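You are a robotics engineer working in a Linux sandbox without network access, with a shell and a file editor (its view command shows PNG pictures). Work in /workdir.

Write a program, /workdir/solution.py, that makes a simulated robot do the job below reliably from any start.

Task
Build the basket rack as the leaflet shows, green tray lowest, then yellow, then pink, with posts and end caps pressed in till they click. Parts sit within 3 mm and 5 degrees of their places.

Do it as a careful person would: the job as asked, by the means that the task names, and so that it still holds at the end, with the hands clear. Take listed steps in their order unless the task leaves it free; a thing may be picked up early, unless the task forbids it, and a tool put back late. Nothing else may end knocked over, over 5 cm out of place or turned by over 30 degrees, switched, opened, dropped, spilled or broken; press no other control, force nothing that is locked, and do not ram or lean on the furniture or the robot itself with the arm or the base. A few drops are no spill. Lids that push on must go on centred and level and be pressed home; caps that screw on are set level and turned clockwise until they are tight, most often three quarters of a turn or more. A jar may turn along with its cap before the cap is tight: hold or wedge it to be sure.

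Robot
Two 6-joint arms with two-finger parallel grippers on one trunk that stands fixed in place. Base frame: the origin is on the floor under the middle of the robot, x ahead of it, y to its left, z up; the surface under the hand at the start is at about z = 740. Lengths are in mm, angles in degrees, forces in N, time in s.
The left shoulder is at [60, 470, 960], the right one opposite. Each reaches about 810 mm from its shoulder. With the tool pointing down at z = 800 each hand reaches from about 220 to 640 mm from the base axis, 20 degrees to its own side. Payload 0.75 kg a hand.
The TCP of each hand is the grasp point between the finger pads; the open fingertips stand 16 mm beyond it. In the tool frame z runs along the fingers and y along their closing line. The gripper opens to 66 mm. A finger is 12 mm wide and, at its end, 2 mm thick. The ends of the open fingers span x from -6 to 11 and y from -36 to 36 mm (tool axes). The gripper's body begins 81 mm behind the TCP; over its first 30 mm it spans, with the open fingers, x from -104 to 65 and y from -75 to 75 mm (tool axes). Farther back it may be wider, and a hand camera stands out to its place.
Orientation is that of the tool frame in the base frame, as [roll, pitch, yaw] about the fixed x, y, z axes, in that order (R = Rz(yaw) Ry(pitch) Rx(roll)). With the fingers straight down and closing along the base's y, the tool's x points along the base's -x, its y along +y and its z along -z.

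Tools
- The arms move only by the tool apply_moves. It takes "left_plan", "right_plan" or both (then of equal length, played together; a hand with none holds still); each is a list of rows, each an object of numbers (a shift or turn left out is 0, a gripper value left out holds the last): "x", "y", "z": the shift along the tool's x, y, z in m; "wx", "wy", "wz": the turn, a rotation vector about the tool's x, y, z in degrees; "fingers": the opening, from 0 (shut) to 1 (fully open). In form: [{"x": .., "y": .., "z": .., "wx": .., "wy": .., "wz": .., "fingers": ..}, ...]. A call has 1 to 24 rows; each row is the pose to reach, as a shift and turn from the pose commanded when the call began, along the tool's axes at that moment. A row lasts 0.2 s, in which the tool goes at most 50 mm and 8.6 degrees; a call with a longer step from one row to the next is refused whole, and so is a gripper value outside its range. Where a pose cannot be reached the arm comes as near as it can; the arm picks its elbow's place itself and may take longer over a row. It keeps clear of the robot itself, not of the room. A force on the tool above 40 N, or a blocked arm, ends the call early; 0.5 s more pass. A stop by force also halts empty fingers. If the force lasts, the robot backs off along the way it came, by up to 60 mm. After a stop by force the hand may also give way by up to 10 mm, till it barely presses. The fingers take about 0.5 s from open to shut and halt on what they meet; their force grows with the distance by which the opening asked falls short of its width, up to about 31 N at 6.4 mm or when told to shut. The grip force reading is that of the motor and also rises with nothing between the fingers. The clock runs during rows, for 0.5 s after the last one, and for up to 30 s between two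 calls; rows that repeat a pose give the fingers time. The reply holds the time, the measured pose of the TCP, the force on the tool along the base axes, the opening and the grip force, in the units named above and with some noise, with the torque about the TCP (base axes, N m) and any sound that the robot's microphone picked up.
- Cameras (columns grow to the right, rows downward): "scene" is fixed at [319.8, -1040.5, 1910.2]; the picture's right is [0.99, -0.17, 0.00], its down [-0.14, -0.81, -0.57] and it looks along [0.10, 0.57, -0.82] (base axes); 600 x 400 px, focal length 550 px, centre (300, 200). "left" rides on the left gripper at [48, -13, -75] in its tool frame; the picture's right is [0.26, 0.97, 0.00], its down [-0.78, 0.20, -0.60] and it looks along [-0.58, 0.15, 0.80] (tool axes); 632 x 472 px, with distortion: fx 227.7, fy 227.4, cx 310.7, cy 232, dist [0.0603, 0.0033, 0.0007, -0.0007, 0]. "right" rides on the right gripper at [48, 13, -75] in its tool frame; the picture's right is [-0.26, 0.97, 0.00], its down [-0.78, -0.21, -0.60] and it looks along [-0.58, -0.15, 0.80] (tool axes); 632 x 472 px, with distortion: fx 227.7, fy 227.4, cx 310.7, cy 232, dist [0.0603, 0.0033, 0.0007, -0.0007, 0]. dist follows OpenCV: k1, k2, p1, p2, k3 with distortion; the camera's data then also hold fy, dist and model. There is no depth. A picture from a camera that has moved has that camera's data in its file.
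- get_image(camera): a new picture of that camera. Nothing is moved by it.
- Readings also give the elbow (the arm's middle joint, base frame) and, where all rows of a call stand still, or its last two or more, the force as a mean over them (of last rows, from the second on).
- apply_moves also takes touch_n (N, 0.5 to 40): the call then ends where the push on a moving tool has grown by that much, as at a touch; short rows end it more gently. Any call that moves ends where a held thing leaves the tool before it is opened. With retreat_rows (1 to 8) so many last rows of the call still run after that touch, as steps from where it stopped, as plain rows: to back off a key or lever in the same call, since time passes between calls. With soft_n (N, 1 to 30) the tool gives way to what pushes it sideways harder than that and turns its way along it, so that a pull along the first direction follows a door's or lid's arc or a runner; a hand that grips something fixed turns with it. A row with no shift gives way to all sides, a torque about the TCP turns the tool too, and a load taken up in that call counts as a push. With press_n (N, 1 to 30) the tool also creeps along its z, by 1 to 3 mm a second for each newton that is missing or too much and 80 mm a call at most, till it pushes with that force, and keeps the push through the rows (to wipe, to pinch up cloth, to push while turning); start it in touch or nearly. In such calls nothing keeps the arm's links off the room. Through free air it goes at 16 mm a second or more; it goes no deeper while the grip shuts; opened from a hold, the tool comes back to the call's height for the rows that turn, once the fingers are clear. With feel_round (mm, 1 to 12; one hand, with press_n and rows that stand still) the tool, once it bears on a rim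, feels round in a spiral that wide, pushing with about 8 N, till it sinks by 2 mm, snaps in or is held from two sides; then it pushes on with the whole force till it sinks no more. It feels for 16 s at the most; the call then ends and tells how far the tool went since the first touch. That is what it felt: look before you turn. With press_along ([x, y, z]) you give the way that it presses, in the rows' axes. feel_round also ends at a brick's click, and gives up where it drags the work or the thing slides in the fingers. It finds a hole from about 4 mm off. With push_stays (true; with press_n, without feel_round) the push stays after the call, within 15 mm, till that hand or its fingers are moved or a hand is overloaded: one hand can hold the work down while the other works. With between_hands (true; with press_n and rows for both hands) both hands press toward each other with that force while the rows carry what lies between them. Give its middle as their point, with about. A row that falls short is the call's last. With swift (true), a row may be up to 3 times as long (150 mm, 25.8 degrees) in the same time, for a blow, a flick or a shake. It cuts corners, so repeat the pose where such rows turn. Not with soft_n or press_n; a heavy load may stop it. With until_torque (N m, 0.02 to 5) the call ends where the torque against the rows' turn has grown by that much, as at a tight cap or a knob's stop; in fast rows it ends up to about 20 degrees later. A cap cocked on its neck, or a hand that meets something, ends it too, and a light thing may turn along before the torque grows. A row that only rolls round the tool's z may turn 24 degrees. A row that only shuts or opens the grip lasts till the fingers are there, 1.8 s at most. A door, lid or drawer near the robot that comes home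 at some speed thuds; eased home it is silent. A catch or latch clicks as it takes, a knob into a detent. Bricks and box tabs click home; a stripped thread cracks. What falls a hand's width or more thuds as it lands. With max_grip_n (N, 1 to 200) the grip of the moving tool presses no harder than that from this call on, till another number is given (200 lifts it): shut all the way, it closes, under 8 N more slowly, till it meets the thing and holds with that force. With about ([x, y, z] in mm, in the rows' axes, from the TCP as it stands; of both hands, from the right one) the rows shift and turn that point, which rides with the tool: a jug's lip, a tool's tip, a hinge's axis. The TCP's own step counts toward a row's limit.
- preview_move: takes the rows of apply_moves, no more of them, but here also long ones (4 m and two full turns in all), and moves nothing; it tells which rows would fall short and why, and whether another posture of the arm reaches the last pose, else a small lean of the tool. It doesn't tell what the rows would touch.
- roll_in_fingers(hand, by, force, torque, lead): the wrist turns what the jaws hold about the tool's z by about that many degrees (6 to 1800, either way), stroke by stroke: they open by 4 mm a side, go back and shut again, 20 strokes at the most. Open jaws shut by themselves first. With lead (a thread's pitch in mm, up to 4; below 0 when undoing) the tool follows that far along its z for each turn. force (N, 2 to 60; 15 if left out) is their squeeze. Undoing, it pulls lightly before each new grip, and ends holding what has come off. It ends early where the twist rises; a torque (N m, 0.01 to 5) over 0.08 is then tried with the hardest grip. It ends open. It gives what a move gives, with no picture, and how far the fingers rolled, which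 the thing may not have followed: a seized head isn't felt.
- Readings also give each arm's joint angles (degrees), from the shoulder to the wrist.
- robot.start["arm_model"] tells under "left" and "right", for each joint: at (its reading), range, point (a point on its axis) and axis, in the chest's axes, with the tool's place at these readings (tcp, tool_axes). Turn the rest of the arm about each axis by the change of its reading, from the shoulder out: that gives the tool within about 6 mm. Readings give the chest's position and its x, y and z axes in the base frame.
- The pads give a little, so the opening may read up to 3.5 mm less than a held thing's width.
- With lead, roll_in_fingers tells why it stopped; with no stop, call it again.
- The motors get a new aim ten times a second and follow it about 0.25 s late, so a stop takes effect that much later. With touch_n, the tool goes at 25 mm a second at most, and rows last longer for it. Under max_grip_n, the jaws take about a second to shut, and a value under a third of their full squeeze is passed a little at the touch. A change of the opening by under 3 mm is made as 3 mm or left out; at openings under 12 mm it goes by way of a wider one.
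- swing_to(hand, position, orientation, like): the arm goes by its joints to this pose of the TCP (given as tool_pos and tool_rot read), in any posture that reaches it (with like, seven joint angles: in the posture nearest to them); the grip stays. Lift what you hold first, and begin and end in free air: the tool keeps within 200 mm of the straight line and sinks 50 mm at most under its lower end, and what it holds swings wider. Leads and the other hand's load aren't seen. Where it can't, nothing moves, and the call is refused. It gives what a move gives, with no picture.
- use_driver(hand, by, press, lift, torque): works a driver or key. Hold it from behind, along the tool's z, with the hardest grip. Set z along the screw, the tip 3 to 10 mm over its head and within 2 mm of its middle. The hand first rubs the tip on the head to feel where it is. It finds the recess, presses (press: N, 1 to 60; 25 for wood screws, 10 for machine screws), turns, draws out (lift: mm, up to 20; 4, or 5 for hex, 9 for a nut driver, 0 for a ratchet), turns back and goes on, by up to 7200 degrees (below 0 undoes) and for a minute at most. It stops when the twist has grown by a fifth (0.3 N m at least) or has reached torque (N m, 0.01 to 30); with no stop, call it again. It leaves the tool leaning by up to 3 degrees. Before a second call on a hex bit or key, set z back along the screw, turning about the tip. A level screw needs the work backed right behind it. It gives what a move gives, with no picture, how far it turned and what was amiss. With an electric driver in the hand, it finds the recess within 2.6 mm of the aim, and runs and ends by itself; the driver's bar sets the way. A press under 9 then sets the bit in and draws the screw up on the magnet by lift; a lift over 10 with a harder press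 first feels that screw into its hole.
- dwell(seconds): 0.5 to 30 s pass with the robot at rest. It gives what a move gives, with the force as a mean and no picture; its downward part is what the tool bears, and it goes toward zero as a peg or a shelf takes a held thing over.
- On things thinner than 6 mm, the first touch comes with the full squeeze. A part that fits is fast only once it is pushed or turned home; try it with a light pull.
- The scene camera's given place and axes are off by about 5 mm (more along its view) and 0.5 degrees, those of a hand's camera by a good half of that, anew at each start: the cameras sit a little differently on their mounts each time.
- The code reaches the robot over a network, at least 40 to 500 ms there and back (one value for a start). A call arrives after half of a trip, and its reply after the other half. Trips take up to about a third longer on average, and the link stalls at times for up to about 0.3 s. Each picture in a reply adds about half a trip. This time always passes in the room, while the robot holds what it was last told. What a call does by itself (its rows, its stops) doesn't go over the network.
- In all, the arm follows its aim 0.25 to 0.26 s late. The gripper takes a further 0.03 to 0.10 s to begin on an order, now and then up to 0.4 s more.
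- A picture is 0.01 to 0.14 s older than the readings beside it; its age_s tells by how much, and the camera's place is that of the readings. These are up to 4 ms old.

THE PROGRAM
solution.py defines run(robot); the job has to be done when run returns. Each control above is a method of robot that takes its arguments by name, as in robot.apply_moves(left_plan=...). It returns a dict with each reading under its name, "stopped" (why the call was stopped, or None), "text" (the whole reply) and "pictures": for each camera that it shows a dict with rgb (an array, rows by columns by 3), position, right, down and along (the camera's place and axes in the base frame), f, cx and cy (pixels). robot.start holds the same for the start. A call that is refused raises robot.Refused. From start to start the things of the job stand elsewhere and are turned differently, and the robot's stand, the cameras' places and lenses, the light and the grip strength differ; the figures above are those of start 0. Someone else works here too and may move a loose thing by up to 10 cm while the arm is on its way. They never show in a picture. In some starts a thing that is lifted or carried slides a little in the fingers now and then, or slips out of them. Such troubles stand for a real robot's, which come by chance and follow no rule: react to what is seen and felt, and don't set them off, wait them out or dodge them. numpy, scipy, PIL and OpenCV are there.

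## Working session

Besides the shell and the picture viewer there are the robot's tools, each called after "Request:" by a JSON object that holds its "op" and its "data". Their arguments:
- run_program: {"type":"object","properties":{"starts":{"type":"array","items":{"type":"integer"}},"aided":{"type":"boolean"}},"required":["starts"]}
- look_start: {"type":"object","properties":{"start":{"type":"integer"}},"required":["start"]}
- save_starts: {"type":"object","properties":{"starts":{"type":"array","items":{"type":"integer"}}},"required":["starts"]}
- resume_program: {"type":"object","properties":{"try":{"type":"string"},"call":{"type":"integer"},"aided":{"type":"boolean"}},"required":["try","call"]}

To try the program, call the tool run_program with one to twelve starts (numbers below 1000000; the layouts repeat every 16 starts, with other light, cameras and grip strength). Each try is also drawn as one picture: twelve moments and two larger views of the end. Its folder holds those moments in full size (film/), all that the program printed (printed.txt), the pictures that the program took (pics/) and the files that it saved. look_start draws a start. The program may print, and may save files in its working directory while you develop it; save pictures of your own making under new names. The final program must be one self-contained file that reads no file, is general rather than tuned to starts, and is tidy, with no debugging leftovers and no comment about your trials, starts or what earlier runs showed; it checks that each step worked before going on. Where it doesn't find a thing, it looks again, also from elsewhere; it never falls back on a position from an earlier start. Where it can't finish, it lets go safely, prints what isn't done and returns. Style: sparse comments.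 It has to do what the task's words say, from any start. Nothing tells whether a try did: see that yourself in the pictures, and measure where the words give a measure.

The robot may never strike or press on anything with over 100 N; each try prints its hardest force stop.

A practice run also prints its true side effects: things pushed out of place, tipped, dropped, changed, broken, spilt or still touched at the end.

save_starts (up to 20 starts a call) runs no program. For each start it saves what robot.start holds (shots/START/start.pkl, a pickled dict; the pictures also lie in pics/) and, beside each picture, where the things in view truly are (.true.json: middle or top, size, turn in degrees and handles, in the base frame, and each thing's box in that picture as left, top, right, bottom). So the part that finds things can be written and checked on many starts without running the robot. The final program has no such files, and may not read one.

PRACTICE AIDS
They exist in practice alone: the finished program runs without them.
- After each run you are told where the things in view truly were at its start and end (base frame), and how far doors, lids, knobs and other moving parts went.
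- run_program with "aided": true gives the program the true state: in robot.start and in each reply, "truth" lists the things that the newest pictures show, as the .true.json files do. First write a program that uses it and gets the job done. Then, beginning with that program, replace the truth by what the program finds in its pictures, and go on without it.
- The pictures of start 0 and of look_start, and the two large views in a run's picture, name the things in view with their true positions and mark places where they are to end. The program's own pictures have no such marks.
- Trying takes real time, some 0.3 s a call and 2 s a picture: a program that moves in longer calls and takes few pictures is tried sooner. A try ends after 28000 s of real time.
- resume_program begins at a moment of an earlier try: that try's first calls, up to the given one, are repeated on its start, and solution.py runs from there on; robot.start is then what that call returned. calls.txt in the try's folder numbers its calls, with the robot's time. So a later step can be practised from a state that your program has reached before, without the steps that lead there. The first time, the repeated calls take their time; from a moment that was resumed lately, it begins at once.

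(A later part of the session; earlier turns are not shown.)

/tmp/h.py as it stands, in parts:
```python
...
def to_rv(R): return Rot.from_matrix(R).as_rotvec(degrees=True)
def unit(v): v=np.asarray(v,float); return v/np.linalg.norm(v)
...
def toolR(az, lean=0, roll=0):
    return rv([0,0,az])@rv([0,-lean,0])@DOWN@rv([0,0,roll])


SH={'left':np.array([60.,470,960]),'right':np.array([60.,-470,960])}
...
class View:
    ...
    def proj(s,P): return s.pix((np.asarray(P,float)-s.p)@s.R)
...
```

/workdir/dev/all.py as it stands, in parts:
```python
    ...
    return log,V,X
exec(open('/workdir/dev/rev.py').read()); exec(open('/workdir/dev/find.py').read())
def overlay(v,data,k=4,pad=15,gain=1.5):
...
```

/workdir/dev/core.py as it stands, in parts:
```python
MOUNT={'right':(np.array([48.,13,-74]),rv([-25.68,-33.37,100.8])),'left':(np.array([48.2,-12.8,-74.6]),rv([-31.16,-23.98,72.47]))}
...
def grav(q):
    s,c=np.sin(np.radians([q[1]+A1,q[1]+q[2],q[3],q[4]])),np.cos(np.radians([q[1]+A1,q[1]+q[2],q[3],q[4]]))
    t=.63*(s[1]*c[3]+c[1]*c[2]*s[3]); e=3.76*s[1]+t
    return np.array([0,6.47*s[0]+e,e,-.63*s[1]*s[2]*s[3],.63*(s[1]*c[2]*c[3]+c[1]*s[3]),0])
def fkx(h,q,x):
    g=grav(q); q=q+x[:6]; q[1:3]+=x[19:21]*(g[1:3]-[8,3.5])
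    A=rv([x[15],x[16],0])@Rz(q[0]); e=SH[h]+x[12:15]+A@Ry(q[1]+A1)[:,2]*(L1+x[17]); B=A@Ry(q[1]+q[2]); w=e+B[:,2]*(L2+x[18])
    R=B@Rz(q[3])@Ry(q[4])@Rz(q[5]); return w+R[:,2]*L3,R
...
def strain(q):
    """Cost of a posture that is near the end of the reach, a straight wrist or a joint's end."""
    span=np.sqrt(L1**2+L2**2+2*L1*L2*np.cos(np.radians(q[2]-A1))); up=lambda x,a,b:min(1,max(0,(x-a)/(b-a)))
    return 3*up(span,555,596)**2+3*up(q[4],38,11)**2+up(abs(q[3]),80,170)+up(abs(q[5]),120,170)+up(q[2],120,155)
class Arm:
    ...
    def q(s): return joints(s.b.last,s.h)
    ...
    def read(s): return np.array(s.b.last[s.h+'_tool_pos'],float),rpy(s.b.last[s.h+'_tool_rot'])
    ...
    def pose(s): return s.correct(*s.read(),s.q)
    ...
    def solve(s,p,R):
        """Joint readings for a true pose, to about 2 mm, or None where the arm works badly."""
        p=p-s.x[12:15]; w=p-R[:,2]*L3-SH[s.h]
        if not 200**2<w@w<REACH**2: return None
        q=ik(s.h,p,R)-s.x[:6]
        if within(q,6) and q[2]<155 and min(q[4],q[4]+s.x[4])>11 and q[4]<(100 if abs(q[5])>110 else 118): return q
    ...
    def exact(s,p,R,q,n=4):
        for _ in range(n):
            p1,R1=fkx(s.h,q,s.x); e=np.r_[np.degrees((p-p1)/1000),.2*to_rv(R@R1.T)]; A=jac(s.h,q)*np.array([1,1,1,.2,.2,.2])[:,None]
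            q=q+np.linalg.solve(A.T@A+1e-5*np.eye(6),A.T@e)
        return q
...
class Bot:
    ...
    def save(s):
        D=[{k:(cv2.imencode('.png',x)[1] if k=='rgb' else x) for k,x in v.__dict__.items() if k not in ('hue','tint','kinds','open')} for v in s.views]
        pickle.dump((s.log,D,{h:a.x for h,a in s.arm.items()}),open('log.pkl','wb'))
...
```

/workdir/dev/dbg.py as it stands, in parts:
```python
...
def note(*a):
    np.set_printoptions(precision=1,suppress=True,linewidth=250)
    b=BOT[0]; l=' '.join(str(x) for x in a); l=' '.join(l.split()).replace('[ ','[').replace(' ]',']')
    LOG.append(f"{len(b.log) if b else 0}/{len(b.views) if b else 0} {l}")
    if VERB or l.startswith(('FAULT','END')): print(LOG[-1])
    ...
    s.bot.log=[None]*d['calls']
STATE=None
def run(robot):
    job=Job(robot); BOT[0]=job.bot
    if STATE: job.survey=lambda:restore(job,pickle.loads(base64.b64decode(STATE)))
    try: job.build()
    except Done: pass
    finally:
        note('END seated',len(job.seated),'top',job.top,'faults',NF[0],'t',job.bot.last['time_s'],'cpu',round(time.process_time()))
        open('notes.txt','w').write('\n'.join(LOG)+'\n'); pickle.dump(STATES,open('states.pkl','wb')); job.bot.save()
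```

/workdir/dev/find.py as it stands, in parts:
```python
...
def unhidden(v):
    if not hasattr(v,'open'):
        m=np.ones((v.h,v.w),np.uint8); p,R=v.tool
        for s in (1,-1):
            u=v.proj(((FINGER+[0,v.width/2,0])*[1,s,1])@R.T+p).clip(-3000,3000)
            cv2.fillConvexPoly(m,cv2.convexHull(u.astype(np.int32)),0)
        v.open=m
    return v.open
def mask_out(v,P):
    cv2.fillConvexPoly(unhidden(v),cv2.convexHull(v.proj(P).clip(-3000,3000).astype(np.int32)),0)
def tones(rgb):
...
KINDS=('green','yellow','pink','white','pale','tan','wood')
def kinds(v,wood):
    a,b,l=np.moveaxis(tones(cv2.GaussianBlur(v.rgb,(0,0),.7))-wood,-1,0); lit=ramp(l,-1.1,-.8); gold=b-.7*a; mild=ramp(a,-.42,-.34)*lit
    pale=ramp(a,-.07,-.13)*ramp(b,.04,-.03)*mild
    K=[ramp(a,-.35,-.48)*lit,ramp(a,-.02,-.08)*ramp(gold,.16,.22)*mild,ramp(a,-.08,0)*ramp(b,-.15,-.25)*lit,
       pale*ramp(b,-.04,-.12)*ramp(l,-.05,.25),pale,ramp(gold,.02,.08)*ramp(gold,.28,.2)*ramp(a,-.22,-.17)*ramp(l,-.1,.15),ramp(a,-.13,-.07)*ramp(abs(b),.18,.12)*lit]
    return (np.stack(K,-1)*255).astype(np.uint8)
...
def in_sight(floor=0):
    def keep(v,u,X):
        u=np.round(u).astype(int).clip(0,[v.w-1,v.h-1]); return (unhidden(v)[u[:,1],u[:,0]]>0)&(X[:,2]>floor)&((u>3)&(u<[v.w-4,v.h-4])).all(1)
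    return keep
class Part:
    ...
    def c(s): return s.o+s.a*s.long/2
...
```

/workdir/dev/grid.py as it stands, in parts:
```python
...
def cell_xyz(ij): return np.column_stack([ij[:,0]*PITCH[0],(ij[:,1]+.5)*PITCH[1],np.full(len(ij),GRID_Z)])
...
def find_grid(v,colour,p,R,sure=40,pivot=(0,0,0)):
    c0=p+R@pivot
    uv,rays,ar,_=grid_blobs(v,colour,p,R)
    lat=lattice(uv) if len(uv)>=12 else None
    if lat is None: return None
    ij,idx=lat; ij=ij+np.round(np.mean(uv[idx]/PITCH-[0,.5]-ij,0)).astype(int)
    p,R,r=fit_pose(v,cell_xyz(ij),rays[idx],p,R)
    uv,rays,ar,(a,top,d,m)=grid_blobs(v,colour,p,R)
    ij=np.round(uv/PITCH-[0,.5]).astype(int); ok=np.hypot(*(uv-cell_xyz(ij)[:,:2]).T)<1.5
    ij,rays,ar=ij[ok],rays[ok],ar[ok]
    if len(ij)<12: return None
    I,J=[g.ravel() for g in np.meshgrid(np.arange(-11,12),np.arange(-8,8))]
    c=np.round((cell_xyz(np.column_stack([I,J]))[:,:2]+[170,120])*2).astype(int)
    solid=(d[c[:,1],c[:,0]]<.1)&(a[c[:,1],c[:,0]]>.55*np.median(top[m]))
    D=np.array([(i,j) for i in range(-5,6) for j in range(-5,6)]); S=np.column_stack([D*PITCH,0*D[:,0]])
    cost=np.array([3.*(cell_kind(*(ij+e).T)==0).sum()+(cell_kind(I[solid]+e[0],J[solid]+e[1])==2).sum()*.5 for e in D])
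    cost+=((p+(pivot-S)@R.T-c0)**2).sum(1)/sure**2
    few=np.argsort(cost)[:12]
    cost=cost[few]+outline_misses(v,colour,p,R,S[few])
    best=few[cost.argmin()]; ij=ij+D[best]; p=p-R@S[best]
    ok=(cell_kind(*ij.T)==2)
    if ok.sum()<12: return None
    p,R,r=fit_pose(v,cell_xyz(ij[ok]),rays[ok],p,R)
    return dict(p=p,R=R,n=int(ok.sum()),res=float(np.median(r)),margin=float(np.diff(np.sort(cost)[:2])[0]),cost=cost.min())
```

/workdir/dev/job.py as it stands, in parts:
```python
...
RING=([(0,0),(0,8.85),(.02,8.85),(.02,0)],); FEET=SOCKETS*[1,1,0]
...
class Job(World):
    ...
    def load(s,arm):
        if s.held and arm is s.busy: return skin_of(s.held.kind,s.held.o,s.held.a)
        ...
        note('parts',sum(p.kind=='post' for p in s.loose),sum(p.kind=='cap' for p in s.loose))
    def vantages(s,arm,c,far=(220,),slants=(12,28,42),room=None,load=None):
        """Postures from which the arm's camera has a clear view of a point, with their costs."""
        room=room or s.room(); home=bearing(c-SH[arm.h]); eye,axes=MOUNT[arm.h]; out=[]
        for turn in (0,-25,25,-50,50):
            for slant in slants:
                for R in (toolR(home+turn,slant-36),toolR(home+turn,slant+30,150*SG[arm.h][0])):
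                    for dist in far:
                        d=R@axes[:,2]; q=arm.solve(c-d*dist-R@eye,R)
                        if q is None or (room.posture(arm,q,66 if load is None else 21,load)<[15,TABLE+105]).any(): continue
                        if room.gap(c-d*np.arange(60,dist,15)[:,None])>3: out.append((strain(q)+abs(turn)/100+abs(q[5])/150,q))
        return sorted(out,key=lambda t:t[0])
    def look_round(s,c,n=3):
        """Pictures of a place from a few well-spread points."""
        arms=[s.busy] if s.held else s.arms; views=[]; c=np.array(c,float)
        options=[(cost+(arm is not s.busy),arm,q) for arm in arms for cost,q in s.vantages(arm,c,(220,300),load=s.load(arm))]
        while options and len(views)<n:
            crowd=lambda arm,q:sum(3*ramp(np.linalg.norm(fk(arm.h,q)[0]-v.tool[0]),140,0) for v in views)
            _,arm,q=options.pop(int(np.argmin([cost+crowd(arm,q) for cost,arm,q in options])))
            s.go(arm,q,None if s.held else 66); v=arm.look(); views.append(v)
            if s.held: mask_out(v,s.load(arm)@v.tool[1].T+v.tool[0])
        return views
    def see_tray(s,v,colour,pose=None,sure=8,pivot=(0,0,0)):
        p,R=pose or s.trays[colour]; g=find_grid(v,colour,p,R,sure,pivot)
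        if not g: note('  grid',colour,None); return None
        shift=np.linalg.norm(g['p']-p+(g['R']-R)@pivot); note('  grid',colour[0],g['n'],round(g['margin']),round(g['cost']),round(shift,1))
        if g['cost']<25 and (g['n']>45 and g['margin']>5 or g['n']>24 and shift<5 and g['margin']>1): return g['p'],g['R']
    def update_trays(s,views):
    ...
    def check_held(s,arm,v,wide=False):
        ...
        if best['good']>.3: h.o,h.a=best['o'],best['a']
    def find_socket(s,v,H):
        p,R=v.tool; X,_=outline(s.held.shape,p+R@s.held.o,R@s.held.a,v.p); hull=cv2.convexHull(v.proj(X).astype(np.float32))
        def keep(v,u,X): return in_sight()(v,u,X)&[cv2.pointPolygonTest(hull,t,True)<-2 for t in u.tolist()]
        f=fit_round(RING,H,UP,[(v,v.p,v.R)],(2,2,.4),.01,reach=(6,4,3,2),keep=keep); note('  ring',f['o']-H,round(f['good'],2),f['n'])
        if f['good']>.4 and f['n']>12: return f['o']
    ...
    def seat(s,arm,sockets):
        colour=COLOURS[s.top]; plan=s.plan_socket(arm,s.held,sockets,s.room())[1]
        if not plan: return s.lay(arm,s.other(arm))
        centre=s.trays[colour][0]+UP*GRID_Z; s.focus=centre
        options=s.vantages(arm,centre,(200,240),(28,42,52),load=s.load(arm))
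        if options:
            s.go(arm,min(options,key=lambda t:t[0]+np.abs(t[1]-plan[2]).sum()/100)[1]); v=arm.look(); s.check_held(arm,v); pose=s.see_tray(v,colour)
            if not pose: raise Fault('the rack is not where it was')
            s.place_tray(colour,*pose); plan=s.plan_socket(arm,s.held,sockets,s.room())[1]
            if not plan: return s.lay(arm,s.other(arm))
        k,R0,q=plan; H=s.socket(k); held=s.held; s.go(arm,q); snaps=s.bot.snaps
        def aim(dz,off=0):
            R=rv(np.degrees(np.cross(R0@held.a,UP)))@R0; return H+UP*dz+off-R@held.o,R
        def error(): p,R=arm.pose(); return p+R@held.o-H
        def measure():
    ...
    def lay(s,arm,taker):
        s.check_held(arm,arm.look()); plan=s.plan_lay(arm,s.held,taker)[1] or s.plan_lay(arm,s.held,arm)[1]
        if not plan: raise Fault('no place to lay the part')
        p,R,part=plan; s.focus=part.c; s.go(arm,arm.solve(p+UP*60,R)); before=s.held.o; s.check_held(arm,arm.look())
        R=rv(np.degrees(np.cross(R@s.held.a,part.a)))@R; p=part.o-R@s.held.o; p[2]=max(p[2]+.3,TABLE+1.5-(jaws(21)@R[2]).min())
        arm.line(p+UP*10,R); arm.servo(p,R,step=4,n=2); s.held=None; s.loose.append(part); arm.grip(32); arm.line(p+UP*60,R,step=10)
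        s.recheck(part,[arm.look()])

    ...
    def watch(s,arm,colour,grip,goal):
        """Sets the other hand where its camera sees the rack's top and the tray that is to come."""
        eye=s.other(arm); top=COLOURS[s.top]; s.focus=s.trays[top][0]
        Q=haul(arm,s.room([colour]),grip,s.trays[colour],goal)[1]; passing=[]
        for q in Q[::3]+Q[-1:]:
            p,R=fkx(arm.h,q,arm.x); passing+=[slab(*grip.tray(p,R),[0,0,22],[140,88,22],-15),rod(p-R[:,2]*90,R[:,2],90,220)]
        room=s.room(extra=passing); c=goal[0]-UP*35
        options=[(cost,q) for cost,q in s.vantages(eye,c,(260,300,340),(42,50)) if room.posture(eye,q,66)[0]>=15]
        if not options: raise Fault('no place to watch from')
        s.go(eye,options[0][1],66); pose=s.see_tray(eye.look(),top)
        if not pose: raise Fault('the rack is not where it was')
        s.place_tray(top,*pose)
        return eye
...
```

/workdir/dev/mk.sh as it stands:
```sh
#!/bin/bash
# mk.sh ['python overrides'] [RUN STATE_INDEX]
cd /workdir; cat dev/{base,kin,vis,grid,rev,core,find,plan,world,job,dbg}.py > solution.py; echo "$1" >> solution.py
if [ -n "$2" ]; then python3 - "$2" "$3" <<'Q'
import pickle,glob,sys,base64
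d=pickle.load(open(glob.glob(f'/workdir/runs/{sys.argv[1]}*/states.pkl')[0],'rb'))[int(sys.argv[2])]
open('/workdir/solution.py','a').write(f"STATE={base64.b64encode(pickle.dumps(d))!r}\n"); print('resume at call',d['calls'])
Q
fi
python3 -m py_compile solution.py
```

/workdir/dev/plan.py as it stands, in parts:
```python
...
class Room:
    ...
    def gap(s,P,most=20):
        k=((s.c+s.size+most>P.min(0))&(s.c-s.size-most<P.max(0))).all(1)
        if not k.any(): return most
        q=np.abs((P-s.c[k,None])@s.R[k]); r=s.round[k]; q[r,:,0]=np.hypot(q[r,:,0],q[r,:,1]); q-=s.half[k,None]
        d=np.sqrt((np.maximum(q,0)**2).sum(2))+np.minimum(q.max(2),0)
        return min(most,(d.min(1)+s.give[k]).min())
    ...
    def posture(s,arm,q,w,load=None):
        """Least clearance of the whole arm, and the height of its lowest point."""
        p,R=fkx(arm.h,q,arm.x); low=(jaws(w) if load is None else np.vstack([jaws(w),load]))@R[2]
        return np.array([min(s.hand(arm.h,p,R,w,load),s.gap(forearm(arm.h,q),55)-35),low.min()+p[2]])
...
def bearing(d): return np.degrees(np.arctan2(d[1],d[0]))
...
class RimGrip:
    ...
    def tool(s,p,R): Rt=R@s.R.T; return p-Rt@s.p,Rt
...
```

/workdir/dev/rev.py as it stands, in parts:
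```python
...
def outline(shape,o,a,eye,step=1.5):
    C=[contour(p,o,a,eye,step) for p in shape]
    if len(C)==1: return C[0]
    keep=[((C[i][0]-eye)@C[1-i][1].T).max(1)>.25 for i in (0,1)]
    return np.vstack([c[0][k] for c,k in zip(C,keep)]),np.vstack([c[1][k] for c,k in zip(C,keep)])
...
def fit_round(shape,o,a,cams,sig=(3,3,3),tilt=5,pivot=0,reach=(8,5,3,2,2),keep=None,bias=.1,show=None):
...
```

```bash
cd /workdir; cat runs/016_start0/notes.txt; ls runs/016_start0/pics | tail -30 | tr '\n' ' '
```

```text
41/19 cal 29 [0.8 0.8 0.9 1.2] [575.9 -161.2 89.9 590.1 182.2 98.7 575.1 -476.6 89.9]
41/19 parts 8 4
41/19 == tray yellow left drag [134.7 -0. 44.2] [590.1 272.2 740.]
43/20 grid y 101 16 11 0.2
45/21 grid y 88 12 7 0.3
49/21 rim [-0.1 -0.1 0.8] 13.3 [-3.3 1.8 1.9]
49/21 haul 0.0
54/22 grid y 105 15 16 2.0
54/22 put [586.7 270.9 739.9] [0.1 -0. 89.5]
54/22 == relay right post [460.2 -98.2 751.3] [-0.4 -0.9 0.] {'lean': 68, 'flip': 0, 'along': 58, 'deep': 6.5, 'w': 26, 'aside': 3} right
57/23 part [-0.3 0.4 -0.3] 0.74
59/24 part [0. -0. -0.3] 0.76
66/24 grip [2.3 -1.4 0.2] 19.4 -0.6
68/25 held [0.1 0.4 1.7] 1.6 0.96 0.96
71/26 held [-0. 0.1 0.3] 0.4 0.94 0.97
76/27 part [1.1 -0.1 0.1] 0.97
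76/27 == tray green right drag [-134.7 0. 44.2] [570. -30. 740.]
78/28 grid g 109 17 0 0.3
81/29 grid g 90 13 0 0.1
84/29 rim [0. 0.3 -0.4] 13.7 [-5.8 -1.8 0.4]
84/29 haul 0.1
89/30 grid g 110 14 0 2.5
89/30 put [572. -30.9 740.1] [-0. 0. 89.6]
89/30 == fetch left post [415.8 16.9 787.1] [0. -0. 1.] {'lean': 45, 'flip': 0, 'along': 68, 'deep': 6, 'w': 34, 'aside': 0} 2
92/31 part [0.1 -0.3 -0.1] 0.81
94/32 part [-0.1 0. -0.3] 0.8
101/32 grip [0.5 2.1 -1.3] 19.4 13.7
104/33 held [-2.3 -3. 1.6] 4.2 0.96 0.98
104/33 grid g 59 22 22 0.1
109/34 held [0. 0.3 0.2] 0.4 0.84 0.97
109/34 grid g 38 9 3 0.3
109/34 ring [-0.2 0.1 0.] 0.97 35
115/35 held [0. 0.1 -0.] 0.2 0.82 0.97
115/35 grid g 36 9 0 0.1
115/35 ring [-0.3 0.2 0.] 0.95 38
121/36 held [-0. 0.1 0.1] 0.1 0.88 0.97
121/36 grid g 37 9 0 0.2
121/36 ring [-0.3 0.2 0.] 0.97 35
127/37 held [-0. 0. -0.] 0.0 0.85 0.97
127/37 grid g 37 9 0 0.3
127/37 ring [-0.3 0.2 0.] 0.97 35
128/37 in [0.8 0.9 5.4] [0.4 0.6 -4.9] [0.7 -0.8 1.7]
132/37 TEXT heard: snap
133/37 press 20 [-1.7 -0.1 -4.8] [3.2 -1.6 22.9]
136/37 == fetch right post [428.1 -680.1 751.1] [1. -0. 0.] {'lean': 60, 'flip': 0, 'along': 58, 'deep': 8.5, 'w': 34, 'aside': 0} 0
139/38 part [0.2 0.1 0.1] 0.96
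141/39 part [0. -0. -0.3] 0.97
148/39 grip [-1.3 0.9 -1.2] 19.4 15.5
151/40 held [-0.4 -0.3 -1.] 0.6 0.9 0.85
151/40 grid g 34 15 37 0.7
151/40 FAULT the rack is not where it was
151/40 END seated 1 top 0 faults 1 t 263.9 cpu 17
089_right.json 089_right.png 095_right.json 095_right.png 097_right.json 097_right.png 100_right.json 100_right.png 110_right.json 110_right.png 114_left.json 114_left.png 116_left.json 116_left.png 127_left.json 127_left.png 133_left.json 133_left.png 140_left.json 140_left.png 146_left.json 146_left.png 153_left.json 153_left.png 166_right.json 166_right.png 168_right.json 168_right.png 180_right.json 180_right.png 
```

```bash
cd /workdir; cat > dev/pv.py <<'P'
import sys,glob,numpy as np,cv2
# pv.py RUN i j k ... : montage of program pictures (1-based view numbers as in notes.txt)
fs=sorted(glob.glob(f'/workdir/runs/{sys.argv[1]}/pics/*.png'),key=lambda f:int(f.split('/')[-1].split('_')[0])); fs=[f for f in fs if '/000_' not in f]
ims=[]
for i in sys.argv[2:]:
    im=cv2.imread(fs[int(i)-1] if int(i)>0 else fs[int(i)]); im=np.clip(im*1.25,0,255).astype(np.uint8); cv2.putText(im,i,(8,22),0,.7,(0,0,255),2); ims.append(im)
n=2 if len(ims)<=4 else 3
while len(ims)%n and len(ims)>n: ims.append(ims[0]*0)
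M=np.vstack([np.hstack(ims[i:i+n]) for i in range(0,len(ims),n)])
if n==3: M=cv2.resize(M,None,fx=.75,fy=.75,interpolation=cv2.INTER_AREA)
cv2.imwrite('/workdir/v/a.png',M)
P
python3 dev/pv.py 016_start0 20 33 35 40; tail -3 runs/016_start0/calls.txt
```

```text
149 258.5 s apply_moves
150 263.9 s apply_moves
151 264.2 s get_image
```

View /workdir/v/a.png

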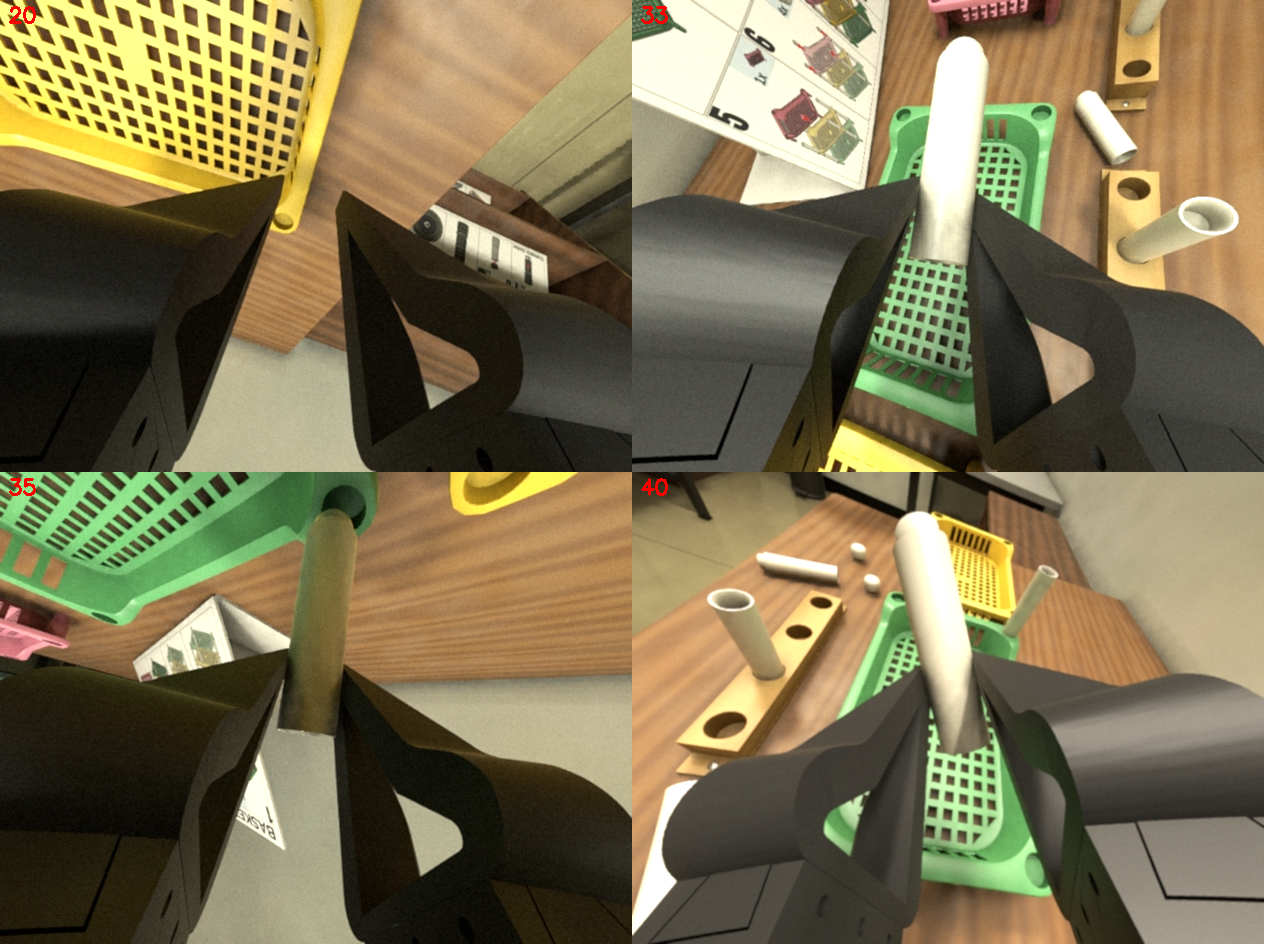

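```bash
cd /workdir; python3 - <<'P'
s=open('dev/grid.py').read()
s=s.replace("""    solid=(d[c[:,1],c[:,0]]<.1)&(a[c[:,1],c[:,0]]>.55*np.median(top[m]))
""","""    u=np.round(v.proj(cell_xyz(np.column_stack([I,J]))@R.T+p)).astype(int).clip(0,[v.w-1,v.h-1])
    solid=(d[c[:,1],c[:,0]]<.1)&(a[c[:,1],c[:,0]]>.55*np.median(top[m]))&(v.kinds[u[:,1],u[:,0],KINDS.index(colour)]>128)&(unhidden(v)[u[:,1],u[:,0]]>0)
""")
open('dev/grid.py','w').write(s)
s=open('dev/job.py').read()
i=s.index("    def vantages"); j=s.index("    def look_round")
s=s[:i]+'''    def vantages(s,arm,c,far=(220,),leans=(0,15,30),room=None):
        """Postures from which the arm's camera has a clear view of a point, past the fingers and their load, with their costs."""
        room=room or s.room(); home=bearing(c-SH[arm.h]); load=s.load(arm); out=[]
        for turn in (0,-25,25,-50,50):
            for lean in leans:
                for side in (0,) if load is None else (-.55,.55):
                    for dist in far:
                        R=toolR(home+turn,lean); d=R@unit([-.1,side,1]); q=arm.solve(c-d*dist-R@MOUNT[arm.h][0],R)
                        if q is None or (room.posture(arm,q,66 if load is None else 21,load)<[15,TABLE+105]).any(): continue
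                        if room.gap(c-d*np.arange(60,dist,15)[:,None])>3: out.append((strain(q)+abs(turn)/100+abs(q[5])/150,q))
        return sorted(out,key=lambda t:t[0])
    def look(s,arm):
        v=arm.look(); v.bare=unhidden(v).copy()
        if s.load(arm) is not None: mask_out(v,s.load(arm)@v.tool[1].T+v.tool[0])
        return v
'''+s[j:]
s=s.replace("s.vantages(arm,c,(220,300),load=s.load(arm))","s.vantages(arm,c,(220,300))")
s=s.replace("""v=arm.look(); views.append(v)
            if s.held: mask_out(v,s.load(arm)@v.tool[1].T+v.tool[0])
""","""views.append(s.look(arm))
""")
s=s.replace("s.vantages(arm,centre,(200,240),(28,42,52),load=s.load(arm))","s.vantages(arm,centre,(200,250),(0,15,30,42))")
s=s.replace("(260,300,340),(42,50))","(260,300,340),(35,43))")
s=s.replace("""        v=arm.look(); v.bare=unhidden(v).copy()
        if s.load(arm) is not None: mask_out(v,s.load(arm)@v.tool[1].T+v.tool[0])
""","""        v=arm.look()
        if s.held and arm is s.busy: s.check_held(arm,v); mask_out(v,s.load(arm)@v.tool[1].T+v.tool[0])
""")
s=s.replace("v=arm.look(); s.check_held(arm,v); pose=","v=s.look(arm); pose=").replace("s.check_held(arm,arm.look())","s.look(arm)").replace(" before=s.held.o;","")
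s=s.replace("def keep(v,u,X): return in_sight()(v,u,X)&[cv2.pointPolygonTest(hull,t,True)<-2 for t in u.tolist()]","def keep(v,u,X): return in_sight()(v,u,X)&[cv2.pointPolygonTest(hull,t,True)<-2 for t in u.tolist()]")
s=s.replace("s.check_held(arm,v); mask_out(v,s.load(arm)@v.tool[1].T+v.tool[0])","s.check_held(arm,v); p,R=v.tool; mask_out(v,outline(s.held.shape,p+R@s.held.o,R@s.held.a,v.p)[0])")
i=s.index("    def find_socket"); j=s.index("        f=fit_round(RING")
s=s[:i]+"    def find_socket(s,v,H):\n"+s[j:].replace("keep=keep); note('  ring'","keep=in_sight()); note('  ring'",1)
s=s.replace("g['cost']<25","g['cost']<40")
open('dev/job.py','w').write(s)
s=open('dev/find.py').read()
s=s.replace("""    cv2.fillConvexPoly(unhidden(v),cv2.convexHull(v.proj(P).clip(-3000,3000).astype(np.int32)),0)""","""    hull=cv2.convexHull(v.proj(P).clip(-3000,3000).round().astype(np.int32))
    cv2.fillConvexPoly(unhidden(v),hull,0); cv2.polylines(unhidden(v),[hull],True,0,4)""")
open('dev/find.py','w').write(s)
s=open('dev/dbg.py').read()
s=s.replace("STATE=None","""STATE=None; MOVES=[]
_line=Arm.line
def line(s,p,R=None,*a,**k):
    p0,R0=s.pose(); q0=s.q; c0=s.qc.copy(); r=_line(s,p,R,*a,**k); R=R0 if R is None else R; f0=fkx(s.h,q0,s.x)
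    MOVES.append(dict(h=s.h,call=len(s.b.log),p0=p0,p=np.array(p),p1=s.pose()[0],eR=to_rv(s.pose()[1]@R.T),q0=q0,c0=c0,q1=s.q,c1=s.qc.copy(),qt=s.exact(p+f0[0]-p0,f0[1]@R0.T@R,s.q))); return r
Arm.line=line""").replace("job.bot.save()","pickle.dump(MOVES,open('moves.pkl','wb')); job.bot.save()")
open('dev/dbg.py','w').write(s)
P
dev/mk.sh 'MAXF=3' 016_start0 4
```

```text
resume at call 136
```

Request:
{"op": "resume_program", "data": {"try": "016_start0", "call": 136, "aided": true}}

```text
start 0: the program ran to its end; ended at 547 s after 200 calls; force stops 0; side effects: rk mid is still touched; picture: runs/017_start0/film.png
truly, at the start (base frame, mm): basket tray middle [572.0, -160.0, 762.0], turned -90.0 degrees; basket tray middle [585.0, 183.0, 762.0], turned -81.0 degrees; basket tray middle [572.0, -475.0, 762.0], turned -90.0 degrees; rack post middle [361.0, 139.0, 751.0], turned -162.0 degrees; rack post middle [412.0, 17.0, 786.0], turned -90.0 degrees; rack post middle [412.0, -38.0, 786.0], turned -90.0 degrees; rack post middle [457.0, -97.0, 751.0], turned 66.0 degrees; rack post middle [433.0, -171.0, 751.0], turned -63.0 degrees; rack post middle [412.0, -283.0, 786.0], turned -90.0 degrees; rack post middle [412.0, -338.0, 786.0], turned -90.0 degrees; rack post middle [406.0, -545.0, 751.0], turned -138.0 degrees; end cap middle [406.0, 231.0, 750.0], turned -120.0 degrees; end cap middle [446.0, 160.0, 750.0], turned 107.0 degrees; end cap middle [393.0, -447.0, 750.0], turned -100.0 degrees; end cap middle [342.0, -630.0, 750.0], turned 91.0 degrees
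truly, at the end (base frame, mm): basket tray middle [567.0, -31.0, 762.0], turned -90.0 degrees; basket tray middle [568.0, -30.0, 884.0], turned -90.0 degrees; basket tray middle [572.0, -475.0, 762.0], turned -90.0 degrees; rack post middle [361.0, 139.0, 751.0], turned -162.0 degrees; rack post middle [640.0, 96.0, 820.0], turned -134.0 degrees; rack post middle [493.0, 95.0, 820.0], turned -93.0 degrees; rack post middle [641.0, -156.0, 820.0], turned -99.0 degrees; rack post middle [433.0, -171.0, 751.0], turned -63.0 degrees; rack post middle [412.0, -283.0, 786.0], turned -90.0 degrees; rack post middle [412.0, -338.0, 786.0], turned -90.0 degrees; rack post middle [493.0, -157.0, 820.0], turned 143.0 degrees; end cap middle [446.0, 160.0, 750.0], turned 107.0 degrees; end cap middle [393.0, -447.0, 750.0], turned -100.0 degrees; end cap middle [342.0, -630.0, 750.0], turned 91.0 degrees; leaflet middle [827.0, -257.0, 873.0], turned -78.0 degrees
184/7 FAULT the fingers did not reach the part
203/12 FAULT the fingers did not reach the part
336/45 FAULT the legs do not enter the posts
336/45 END seated 4 top 0 faults 3 t 546.5 cpu 10
```

```bash
cd /workdir; cat runs/017_start0/notes.txt | grep -v 'held \[' | cut -c1-150; python3 dev/pv.py 017_start0 -14 -13 -2 -1
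```

```text
136/0 == fetch right post [428.1 -680.1 751.1] [1. -0. 0.] {'lean': 60, 'flip': 0, 'along': 58, 'deep': 8.5, 'w': 34, 'aside': 0} 0
139/1 part [0.2 0. -0.] 0.97
141/2 part [0. -0.1 -0.2] 0.99
146/2 grip [-0.2 0.2 -0.3] 19.4 15.6
153/3 grid g 69 12 0 1.0
153/3 ring [0.5 0.2 0.1] 0.75 39
159/4 grid g 64 10 0 0.6
159/4 ring [0.2 -0.3 0.1] 0.85 41
160/4 in [0.5 -0.1 5.] [2.2 1.2 0.6] [1.3 -0.8 4.6]
166/5 grid g 67 14 0 0.5
166/5 ring [0.2 -0.4 0.] 0.71 38
167/5 in [-0.8 -0.1 4.1] [0.7 -0.1 -4.6] [-5.2 -1. 2.4]
169/5 TEXT heard: snap
170/5 press 12 [0.7 0.3 -1.2] [-2.6 -1.7 16.1]
173/5 == fetch left post [415.1 -38.3 785.8] [0. -0. 1.] {'lean': 45, 'flip': 0, 'along': 68, 'deep': 6, 'w': 34, 'aside': 0} 3
176/6 part [1.1 -0. 1.2] 0.82
178/7 part [-0.2 0. 0.1] 0.81
184/7 FAULT the fingers did not reach the part
194/10 rescan [415.1 -38.3 785.8] 3
194/10 parts 6 4
194/10 == fetch left post [416.2 -38. 787.6] [-0. 0. 1.] {'lean': 45, 'flip': 0, 'along': 68, 'deep': 6, 'w': 34, 'aside': 0} 3
196/11 part [-0.8 -0.4 -0.1] 0.86
198/12 part [0.7 -0.1 -0.4] 0.82
203/12 FAULT the fingers did not reach the part
213/15 rescan [416.2 -38. 787.6] 3
213/15 parts 6 4
213/15 == fetch left post [416.3 -38.5 787.1] [-0. 0. 1.] {'lean': 45, 'flip': 0, 'along': 68, 'deep': 6, 'w': 34, 'aside': 0} 3
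215/16 part [-0.5 -0. 0.1] 0.81
217/17 part [0.1 -0. -0.4] 0.78
222/17 grip [0.5 2.1 -1.4] 19.4 20
228/18 grid g 83 14 6 0.6
228/18 ring [-0.2 0.3 0.] 0.76 28
234/19 grid g 90 12 6 0.1
234/19 ring [-0.2 0. 0.] 0.75 30
240/20 grid g 93 13 3 0.2
240/20 ring [-0.3 0.2 0.] 0.73 24
242/21 grid g 93 14 0 0.3
242/21 ring [-0.3 0.2 0.] 0.88 30
243/21 in [-0.4 -0.9 4.] [1.1 -1. -4.4] [0.1 -0.3 1.6]
246/21 TEXT heard: snap
247/21 press 16 [-0.6 0.2 -4.1] [0.3 -0.7 20.7]
250/21 == fetch right post [408.5 -546.8 751.1] [0.7 0.7 0.] {'lean': 60, 'flip': 0, 'along': 58, 'deep': 8.5, 'w': 34, 'aside': 0} 1
253/22 part [-0.1 -0.1 -0.4] 0.96
255/23 part [0.1 0.1 0.] 0.99
259/23 grip [0.4 -0.4 -0.4] 19.4 8.0
266/24 held poor 0.39 0.3
266/24 grid green None
266/24 ring [0.7 -1.4 0.3] 0.94 53
269/25 grid g 17 5 0 1.3
269/25 ring [0.7 -1.3 0.1] 0.97 35
270/25 in [-0.1 -0.8 3.7] [0.4 -0.3 -5.1] [-0.5 0.1 2.1]
272/25 TEXT heard: snap
273/25 press 12 [-0.1 -0.3 -1.4] [0.8 0.8 16.1]
276/25 == tray yellow left [134.7 -0. 44.2] [572.7 -32. 884.]
278/26 grid g 91 23 0 1.0
280/27 grid y 84 18 18 0.3
283/28 grid y 80 7 14 0.2
288/28 rim [0.6 0.2 0.8] 8.8 [-1.6 0.4 1.3]
290/29 grid y 67 16 10 1.3
290/29 carried [-0.3 -1.2 0.]
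290/29 haul 0.0
292/30 grid y 146 40 17 0.9
292/30 grid green None
292/30 legs [-5.7 1.2 20.1 -5.7 1.8 22.7 -4.5 1.1 24.2 -4.5 1.8 26.9]
297/31 grid y 148 39 18 1.7
297/31 grid green None
297/31 legs [1.6 0.1 17. 1.6 0.1 16.2 1.7 0.1 17.4 1.7 0.1 16.6]
301/32 grid y 148 39 15 2.3
301/32 grid green None
301/32 legs [-1.2 1.4 12.3 -1.2 2.1 12.1 -0.1 1.4 14. -0.1 2.1 13.9]
305/33 grid y 149 42 17 0.5
305/33 grid green None
305/33 legs [-0.2 0.5 14.3 -0.2 0.9 13.9 0.5 0.5 15.5 0.5 0.9 15.]
307/34 grid y 146 39 14 1.6
307/34 grid green None
307/34 legs [1.1 -1.3 8.8 1.1 -0.6 8.5 2.3 -1.3 8.4 2.3 -0.6 8.1]
307/34 F [-0.5 1.2 8.6]
309/35 grid y 144 34 18 1.0
309/35 grid green None
309/35 legs [-2.7 1.3 7.3 -2.7 1.9 8.1 -1.6 1.3 9.5 -1.6 1.9 10.2]
313/36 grid y 145 39 17 0.6
313/36 grid green None
313/36 legs [-2.2 -0.9 12.3 -2.2 -0.2 12.6 -1. -0.9 13.3 -1. -0.2 13.5]
317/37 grid y 148 38 19 0.6
317/37 grid green None
317/37 legs [0.6 0.9 13.1 0.6 0.8 13.4 0.4 0.9 13.8 0.4 0.8 14.]
319/38 grid y 147 39 18 1.0
319/38 grid green None
319/38 legs [5.3 -1.8 13.3 5.3 -2.5 13.1 4. -1.8 10.3 4. -2.6 10.]
319/38 F [-0.5 1.4 7.8]
321/39 grid y 145 40 18 1.9
321/39 grid green None
321/39 legs [0.7 1.6 10. 0.7 0.3 9.7 -1.6 1.6 10.2 -1.6 0.2 9.9]
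324/40 grid y 143 36 19 0.3
324/40 grid green None
324/40 legs [-1. -0.1 14.1 -1. 0.6 13.5 0.2 -0.1 15. 0.2 0.6 14.4]
326/41 grid y 146 38 17 1.7
326/41 grid green None
326/41 legs [1.8 -1.4 10.9 1.8 -0.8 10.6 2.8 -1.4 10.3 2.8 -0.8 10.]
326/41 F [0.1 0.4 9.3]
328/42 grid y 145 38 15 1.0
328/42 grid green None
328/42 legs [-2.4 2.1 7.5 -2.4 2.6 8.2 -1.4 2.1 9.4 -1.4 2.6 10.2]
332/43 grid y 143 36 16 0.7
332/43 grid green None
332/43 legs [-0.5 0.1 13.9 -0.5 0.3 12.9 -0.2 0.1 14. -0.2 0.3 12.9]
334/44 grid y 144 39 15 1.1
334/44 grid green None
334/44 legs [1.6 -1.1 12.6 1.6 -0.9 12.3 1.9 -1.1 10.4 1.9 -0.9 10.1]
334/44 F [-6.7 2.9 8.5]
336/45 grid y 143 37 15 0.5
336/45 grid green None
336/45 legs [-1.3 2. 9. -1.3 2.9 8.7 0.3 2. 11.1 0.3 2.9 10.9]
336/45 FAULT the legs do not enter the posts
336/45 END seated 4 top 0 faults 3 t 546.5 cpu 10
```

View /workdir/v/a.png

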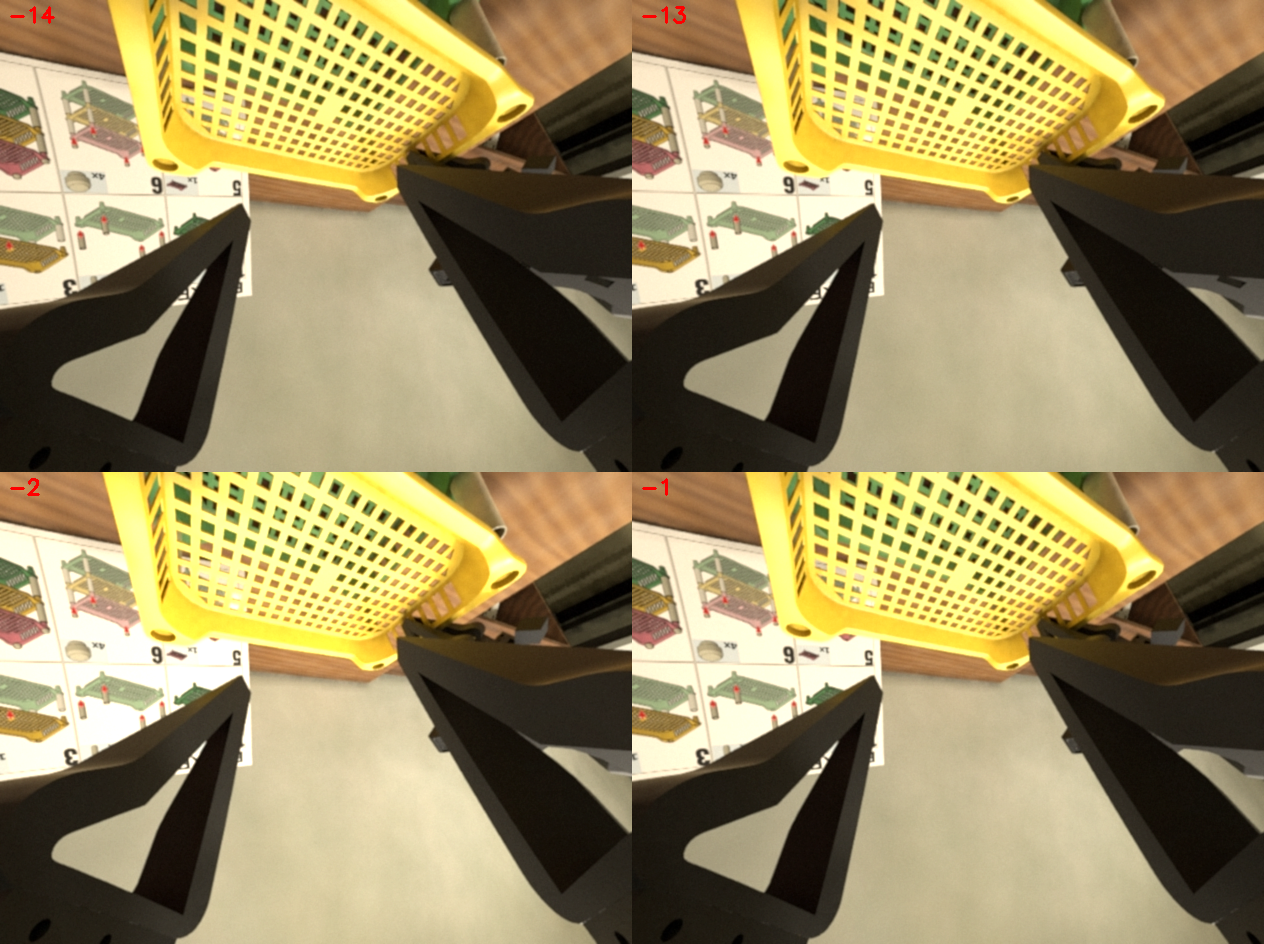

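```bash
cd /workdir; cat > dev/mv.py <<'P'
exec(open('dev/all.py').read())
M=pickle.load(open(f'runs/{sys.argv[1]}/moves.pkl','rb')); a,b=int(sys.argv[2]),int(sys.argv[3])
F=lambda x:' '.join(f'{t:5.2f}' for t in x)
for m in M:
    if a<=m['call']<=b:
        g=grav(m['q1']); c=g*[0,.16,.135,.8,.6,0]
        print(m['call'],m['h'][0],'want',F(m['qt']-m['q0']),'| err',F(m['q1']-m['qt']),'| lag-c',F(m['q1']-m['c1']-c),'|',(m['p1']-m['p']).round(1))
print(m['q1'],g)
P
python3 dev/mv.py 017_start0 176 184;  python3 dev/mv.py 017_start0 293 323
```

```text
177 l want  1.44  5.19 -2.14  2.06 -2.85 -2.18 | err  0.26  0.01 -0.26 -0.26 -0.45  0.48 | lag-c  0.05 -1.08  0.94 -0.40 -0.35  0.68 | [ 2.  -1.4  0.3]
179 l want  1.16  2.40 -1.50  0.87 -1.02 -0.20 | err  0.14  0.10 -0.00  0.23 -0.18 -0.20 | lag-c -0.06 -0.98  0.93 -0.17 -0.08  0.48 | [ 2.1  0.1 -0.2]
180 l want -0.17 -0.12  0.07 -0.30  0.22  0.19 | err  0.17 -0.18  0.33 -0.10 -0.32 -0.19 | lag-c  0.38  0.47  0.53  0.05 -0.43 -0.40 | [ 0.8  0.9 -0.4]
181 l want -0.17  0.17 -0.35  0.10  0.38  0.15 | err  0.07 -0.17  0.35 -0.10  0.12  0.25 | lag-c  0.45 -0.88  0.88 -0.20 -0.30 -0.15 | [-0.1  2.  -0.2]
182 l want  1.13  2.40 -2.32  0.25 -1.17  0.45 | err  0.07 -0.10  0.22  0.25 -0.43  0.35 | lag-c -0.14 -0.98  1.10  0.04 -0.33  0.15 | [ 0.7 -0.5  0.8]
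183 l want -0.08  0.20 -0.30 -0.23  0.51 -0.42 | err  0.08  0.30 -0.60  0.03  0.19  0.12 | lag-c  0.15 -0.69  0.50  0.17 -0.14  0.32 | [ 1.5 -0.6 -0.1]
184 l want -0.07 -0.34  0.61 -0.01 -0.22 -0.05 | err  0.07  0.24  0.09 -0.19  0.02 -0.15 | lag-c  0.26  0.96 -0.24 -0.02  0.13  0.17 | [-0.2  1.4 -3.8]
[-30.4  40.8  67.9 -25.3  39.5 -24.3] [ 0.    9.46  3.54 -0.37 -0.04  0.  ]
293 l want  0.16  0.35  0.60 -1.23 -2.14  1.27 | err -0.06  0.15 -0.30  0.53  0.04 -0.07 | lag-c -0.26 -0.53 -0.64  0.67  0.79 -0.27 | [ 0.6 -0.3 -0.7]
294 l want  0.09  0.24  0.91 -1.05 -1.07  0.75 | err -0.09  0.16  0.79  0.05 -0.93 -0.15 | lag-c -0.35 -0.53  0.15  0.73 -0.14 -0.42 | [-0.2  1.2 -4.8]
295 l want  0.01 -0.09 -0.78  0.01  0.96  0.12 | err  0.19  0.09  0.58 -0.71 -0.16  0.78 | lag-c -0.16  0.46  0.93 -0.06 -0.29  0.36 | [-1.5  1.3 -4.4]
296 l want -0.14 -0.09 -0.60  0.68  0.15 -0.78 | err  0.14  0.09 -0.60  0.22  0.65  0.08 | lag-c  0.35  0.73  0.33  0.07  0.36  0.43 | [1.2 1.1 1.5]
298 l want -0.02 -0.02  0.42 -0.36 -0.15  0.18 | err -0.08 -0.08  0.18  0.26 -0.25  0.02 | lag-c  0.26  0.65 -0.16  0.41  0.11 -0.18 | [-0.3 -0.7 -0.4]
299 l want  0.16  0.02 -0.10 -0.33  0.27  0.08 | err -0.06  0.08  0.00 -0.27  0.33  0.42 | lag-c -0.26  0.52  0.28  0.14  0.23  0.23 | [-1.9 -0.1 -0.9]
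300 l want -0.01  0.01 -0.08  0.32 -0.46 -0.38 | err  0.01 -0.11  0.08  0.18 -0.14  0.08 | lag-c -0.21  0.27  0.40  0.03  0.09  0.30 | [0.7 0.6 0. ]
302 l want -0.08  0.02 -0.12 -0.25 -0.13 -0.25 | err  0.08 -0.02  0.12  0.55 -0.07 -0.35 | lag-c  0.13  0.07  0.53  0.70  0.03 -0.05 | [ 0.6  1.7 -0.8]
303 l want -0.06  0.05 -0.18 -0.44  0.14  0.30 | err  0.06 -0.05  0.08 -0.26 -0.04  0.20 | lag-c  0.23 -0.33  0.61  0.44 -0.15 -0.00 | [ 0.3 -0.1  0.7]
304 l want -0.05  0.01  0.07  0.18 -0.03 -0.19 | err  0.05 -0.01 -0.07  0.12  0.03  0.29 | lag-c  0.27 -0.37 -0.05 -0.02 -0.05  0.50 | [0.2 0.6 0.4]
306 l want -0.02  1.14  1.20 -1.44 -2.15  1.40 | err -0.08 -0.64 -0.30  0.34 -0.15 -0.20 | lag-c  0.19 -1.33 -0.65  0.49 -0.05 -0.41 | [ 2.5 -1.1  8.9]
308 l want -0.11 -1.18  0.17  0.93  0.91 -1.29 | err  0.01  0.78 -0.07  0.37  0.49  0.09 | lag-c  0.21  1.47 -0.71  0.23  0.39  0.29 | [-1.4  1.5 -8.2]
310 l want -0.02 -0.24 -0.36 -0.08  0.01 -0.32 | err -0.08 -0.26  0.06  0.38 -0.11 -0.48 | lag-c  0.13  1.20  0.40  0.61  0.25 -0.19 | [ 0.1 -0.2  1.5]
311 l want  0.06  0.17 -0.05 -0.22  0.12  0.36 | err -0.06 -0.17 -0.15 -0.08  0.08 -0.06 | lag-c -0.09 -0.85  0.25  0.53 -0.02 -0.26 | [-0.3 -0.9  2.8]
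312 l want  0.09  0.22  0.06 -0.06 -0.06  0.15 | err -0.09  0.18  0.04 -0.04  0.16  0.25 | lag-c -0.27 -0.68 -0.02  0.49  0.21 -0.01 | [-1.1 -1.  -1.5]
314 l want  0.10 -0.15  0.05 -0.08 -0.14 -0.12 | err  0.00  0.15 -0.05 -0.12  0.24 -0.48 | lag-c -0.26  0.83 -0.19  0.37  0.45 -0.27 | [-1.4 -0.2 -2. ]
315 l want  0.04 -0.14 -0.01  0.09 -0.32  0.44 | err  0.06  0.14  0.01  0.31  0.12  0.46 | lag-c -0.20  0.97 -0.14  0.31  0.56  0.19 | [ 0.9  1.6 -1.8]
316 l want -0.10 -0.15  0.04 -0.36 -0.04 -0.38 | err  0.10  0.05 -0.04  0.16  0.04 -0.12 | lag-c  0.25  1.02 -0.25  0.47  0.60  0.09 | [ 0.8  1.2 -1.3]
318 l want -0.07  1.03  1.17 -1.30 -2.16  1.56 | err  0.07 -0.53 -0.77  0.10 -0.14 -0.66 | lag-c  0.32 -1.21 -1.12  0.57  0.45 -0.86 | [ 4.  -1.8 11.4]
320 l want -0.15 -1.25  0.45  1.25  1.13 -0.89 | err -0.15  0.55  0.25  0.45  0.17 -0.51 | lag-c  0.17  1.23 -0.87  0.31  0.07 -0.31 | [-1.9  1.  -8. ]
322 l want  0.15  0.21 -1.39 -0.05  1.43  0.18 | err -0.05  0.09  0.29 -0.25 -0.13  0.32 | lag-c -0.20 -0.57  0.63  0.06 -0.23  0.01 | [-2.1 -0.7 -2.7]
323 l want  0.12 -0.06 -0.33  0.19  0.03 -0.21 | err -0.02  0.06 -0.17  0.11  0.27  0.21 | lag-c -0.22  0.13  0.46 -0.04  0.04  0.41 | [-0.1  0.  -0.3]
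[-30.4  40.8  67.9 -25.3  39.5 -24.3] [0.   9.05 3.93 0.17 0.28 0.  ]
```

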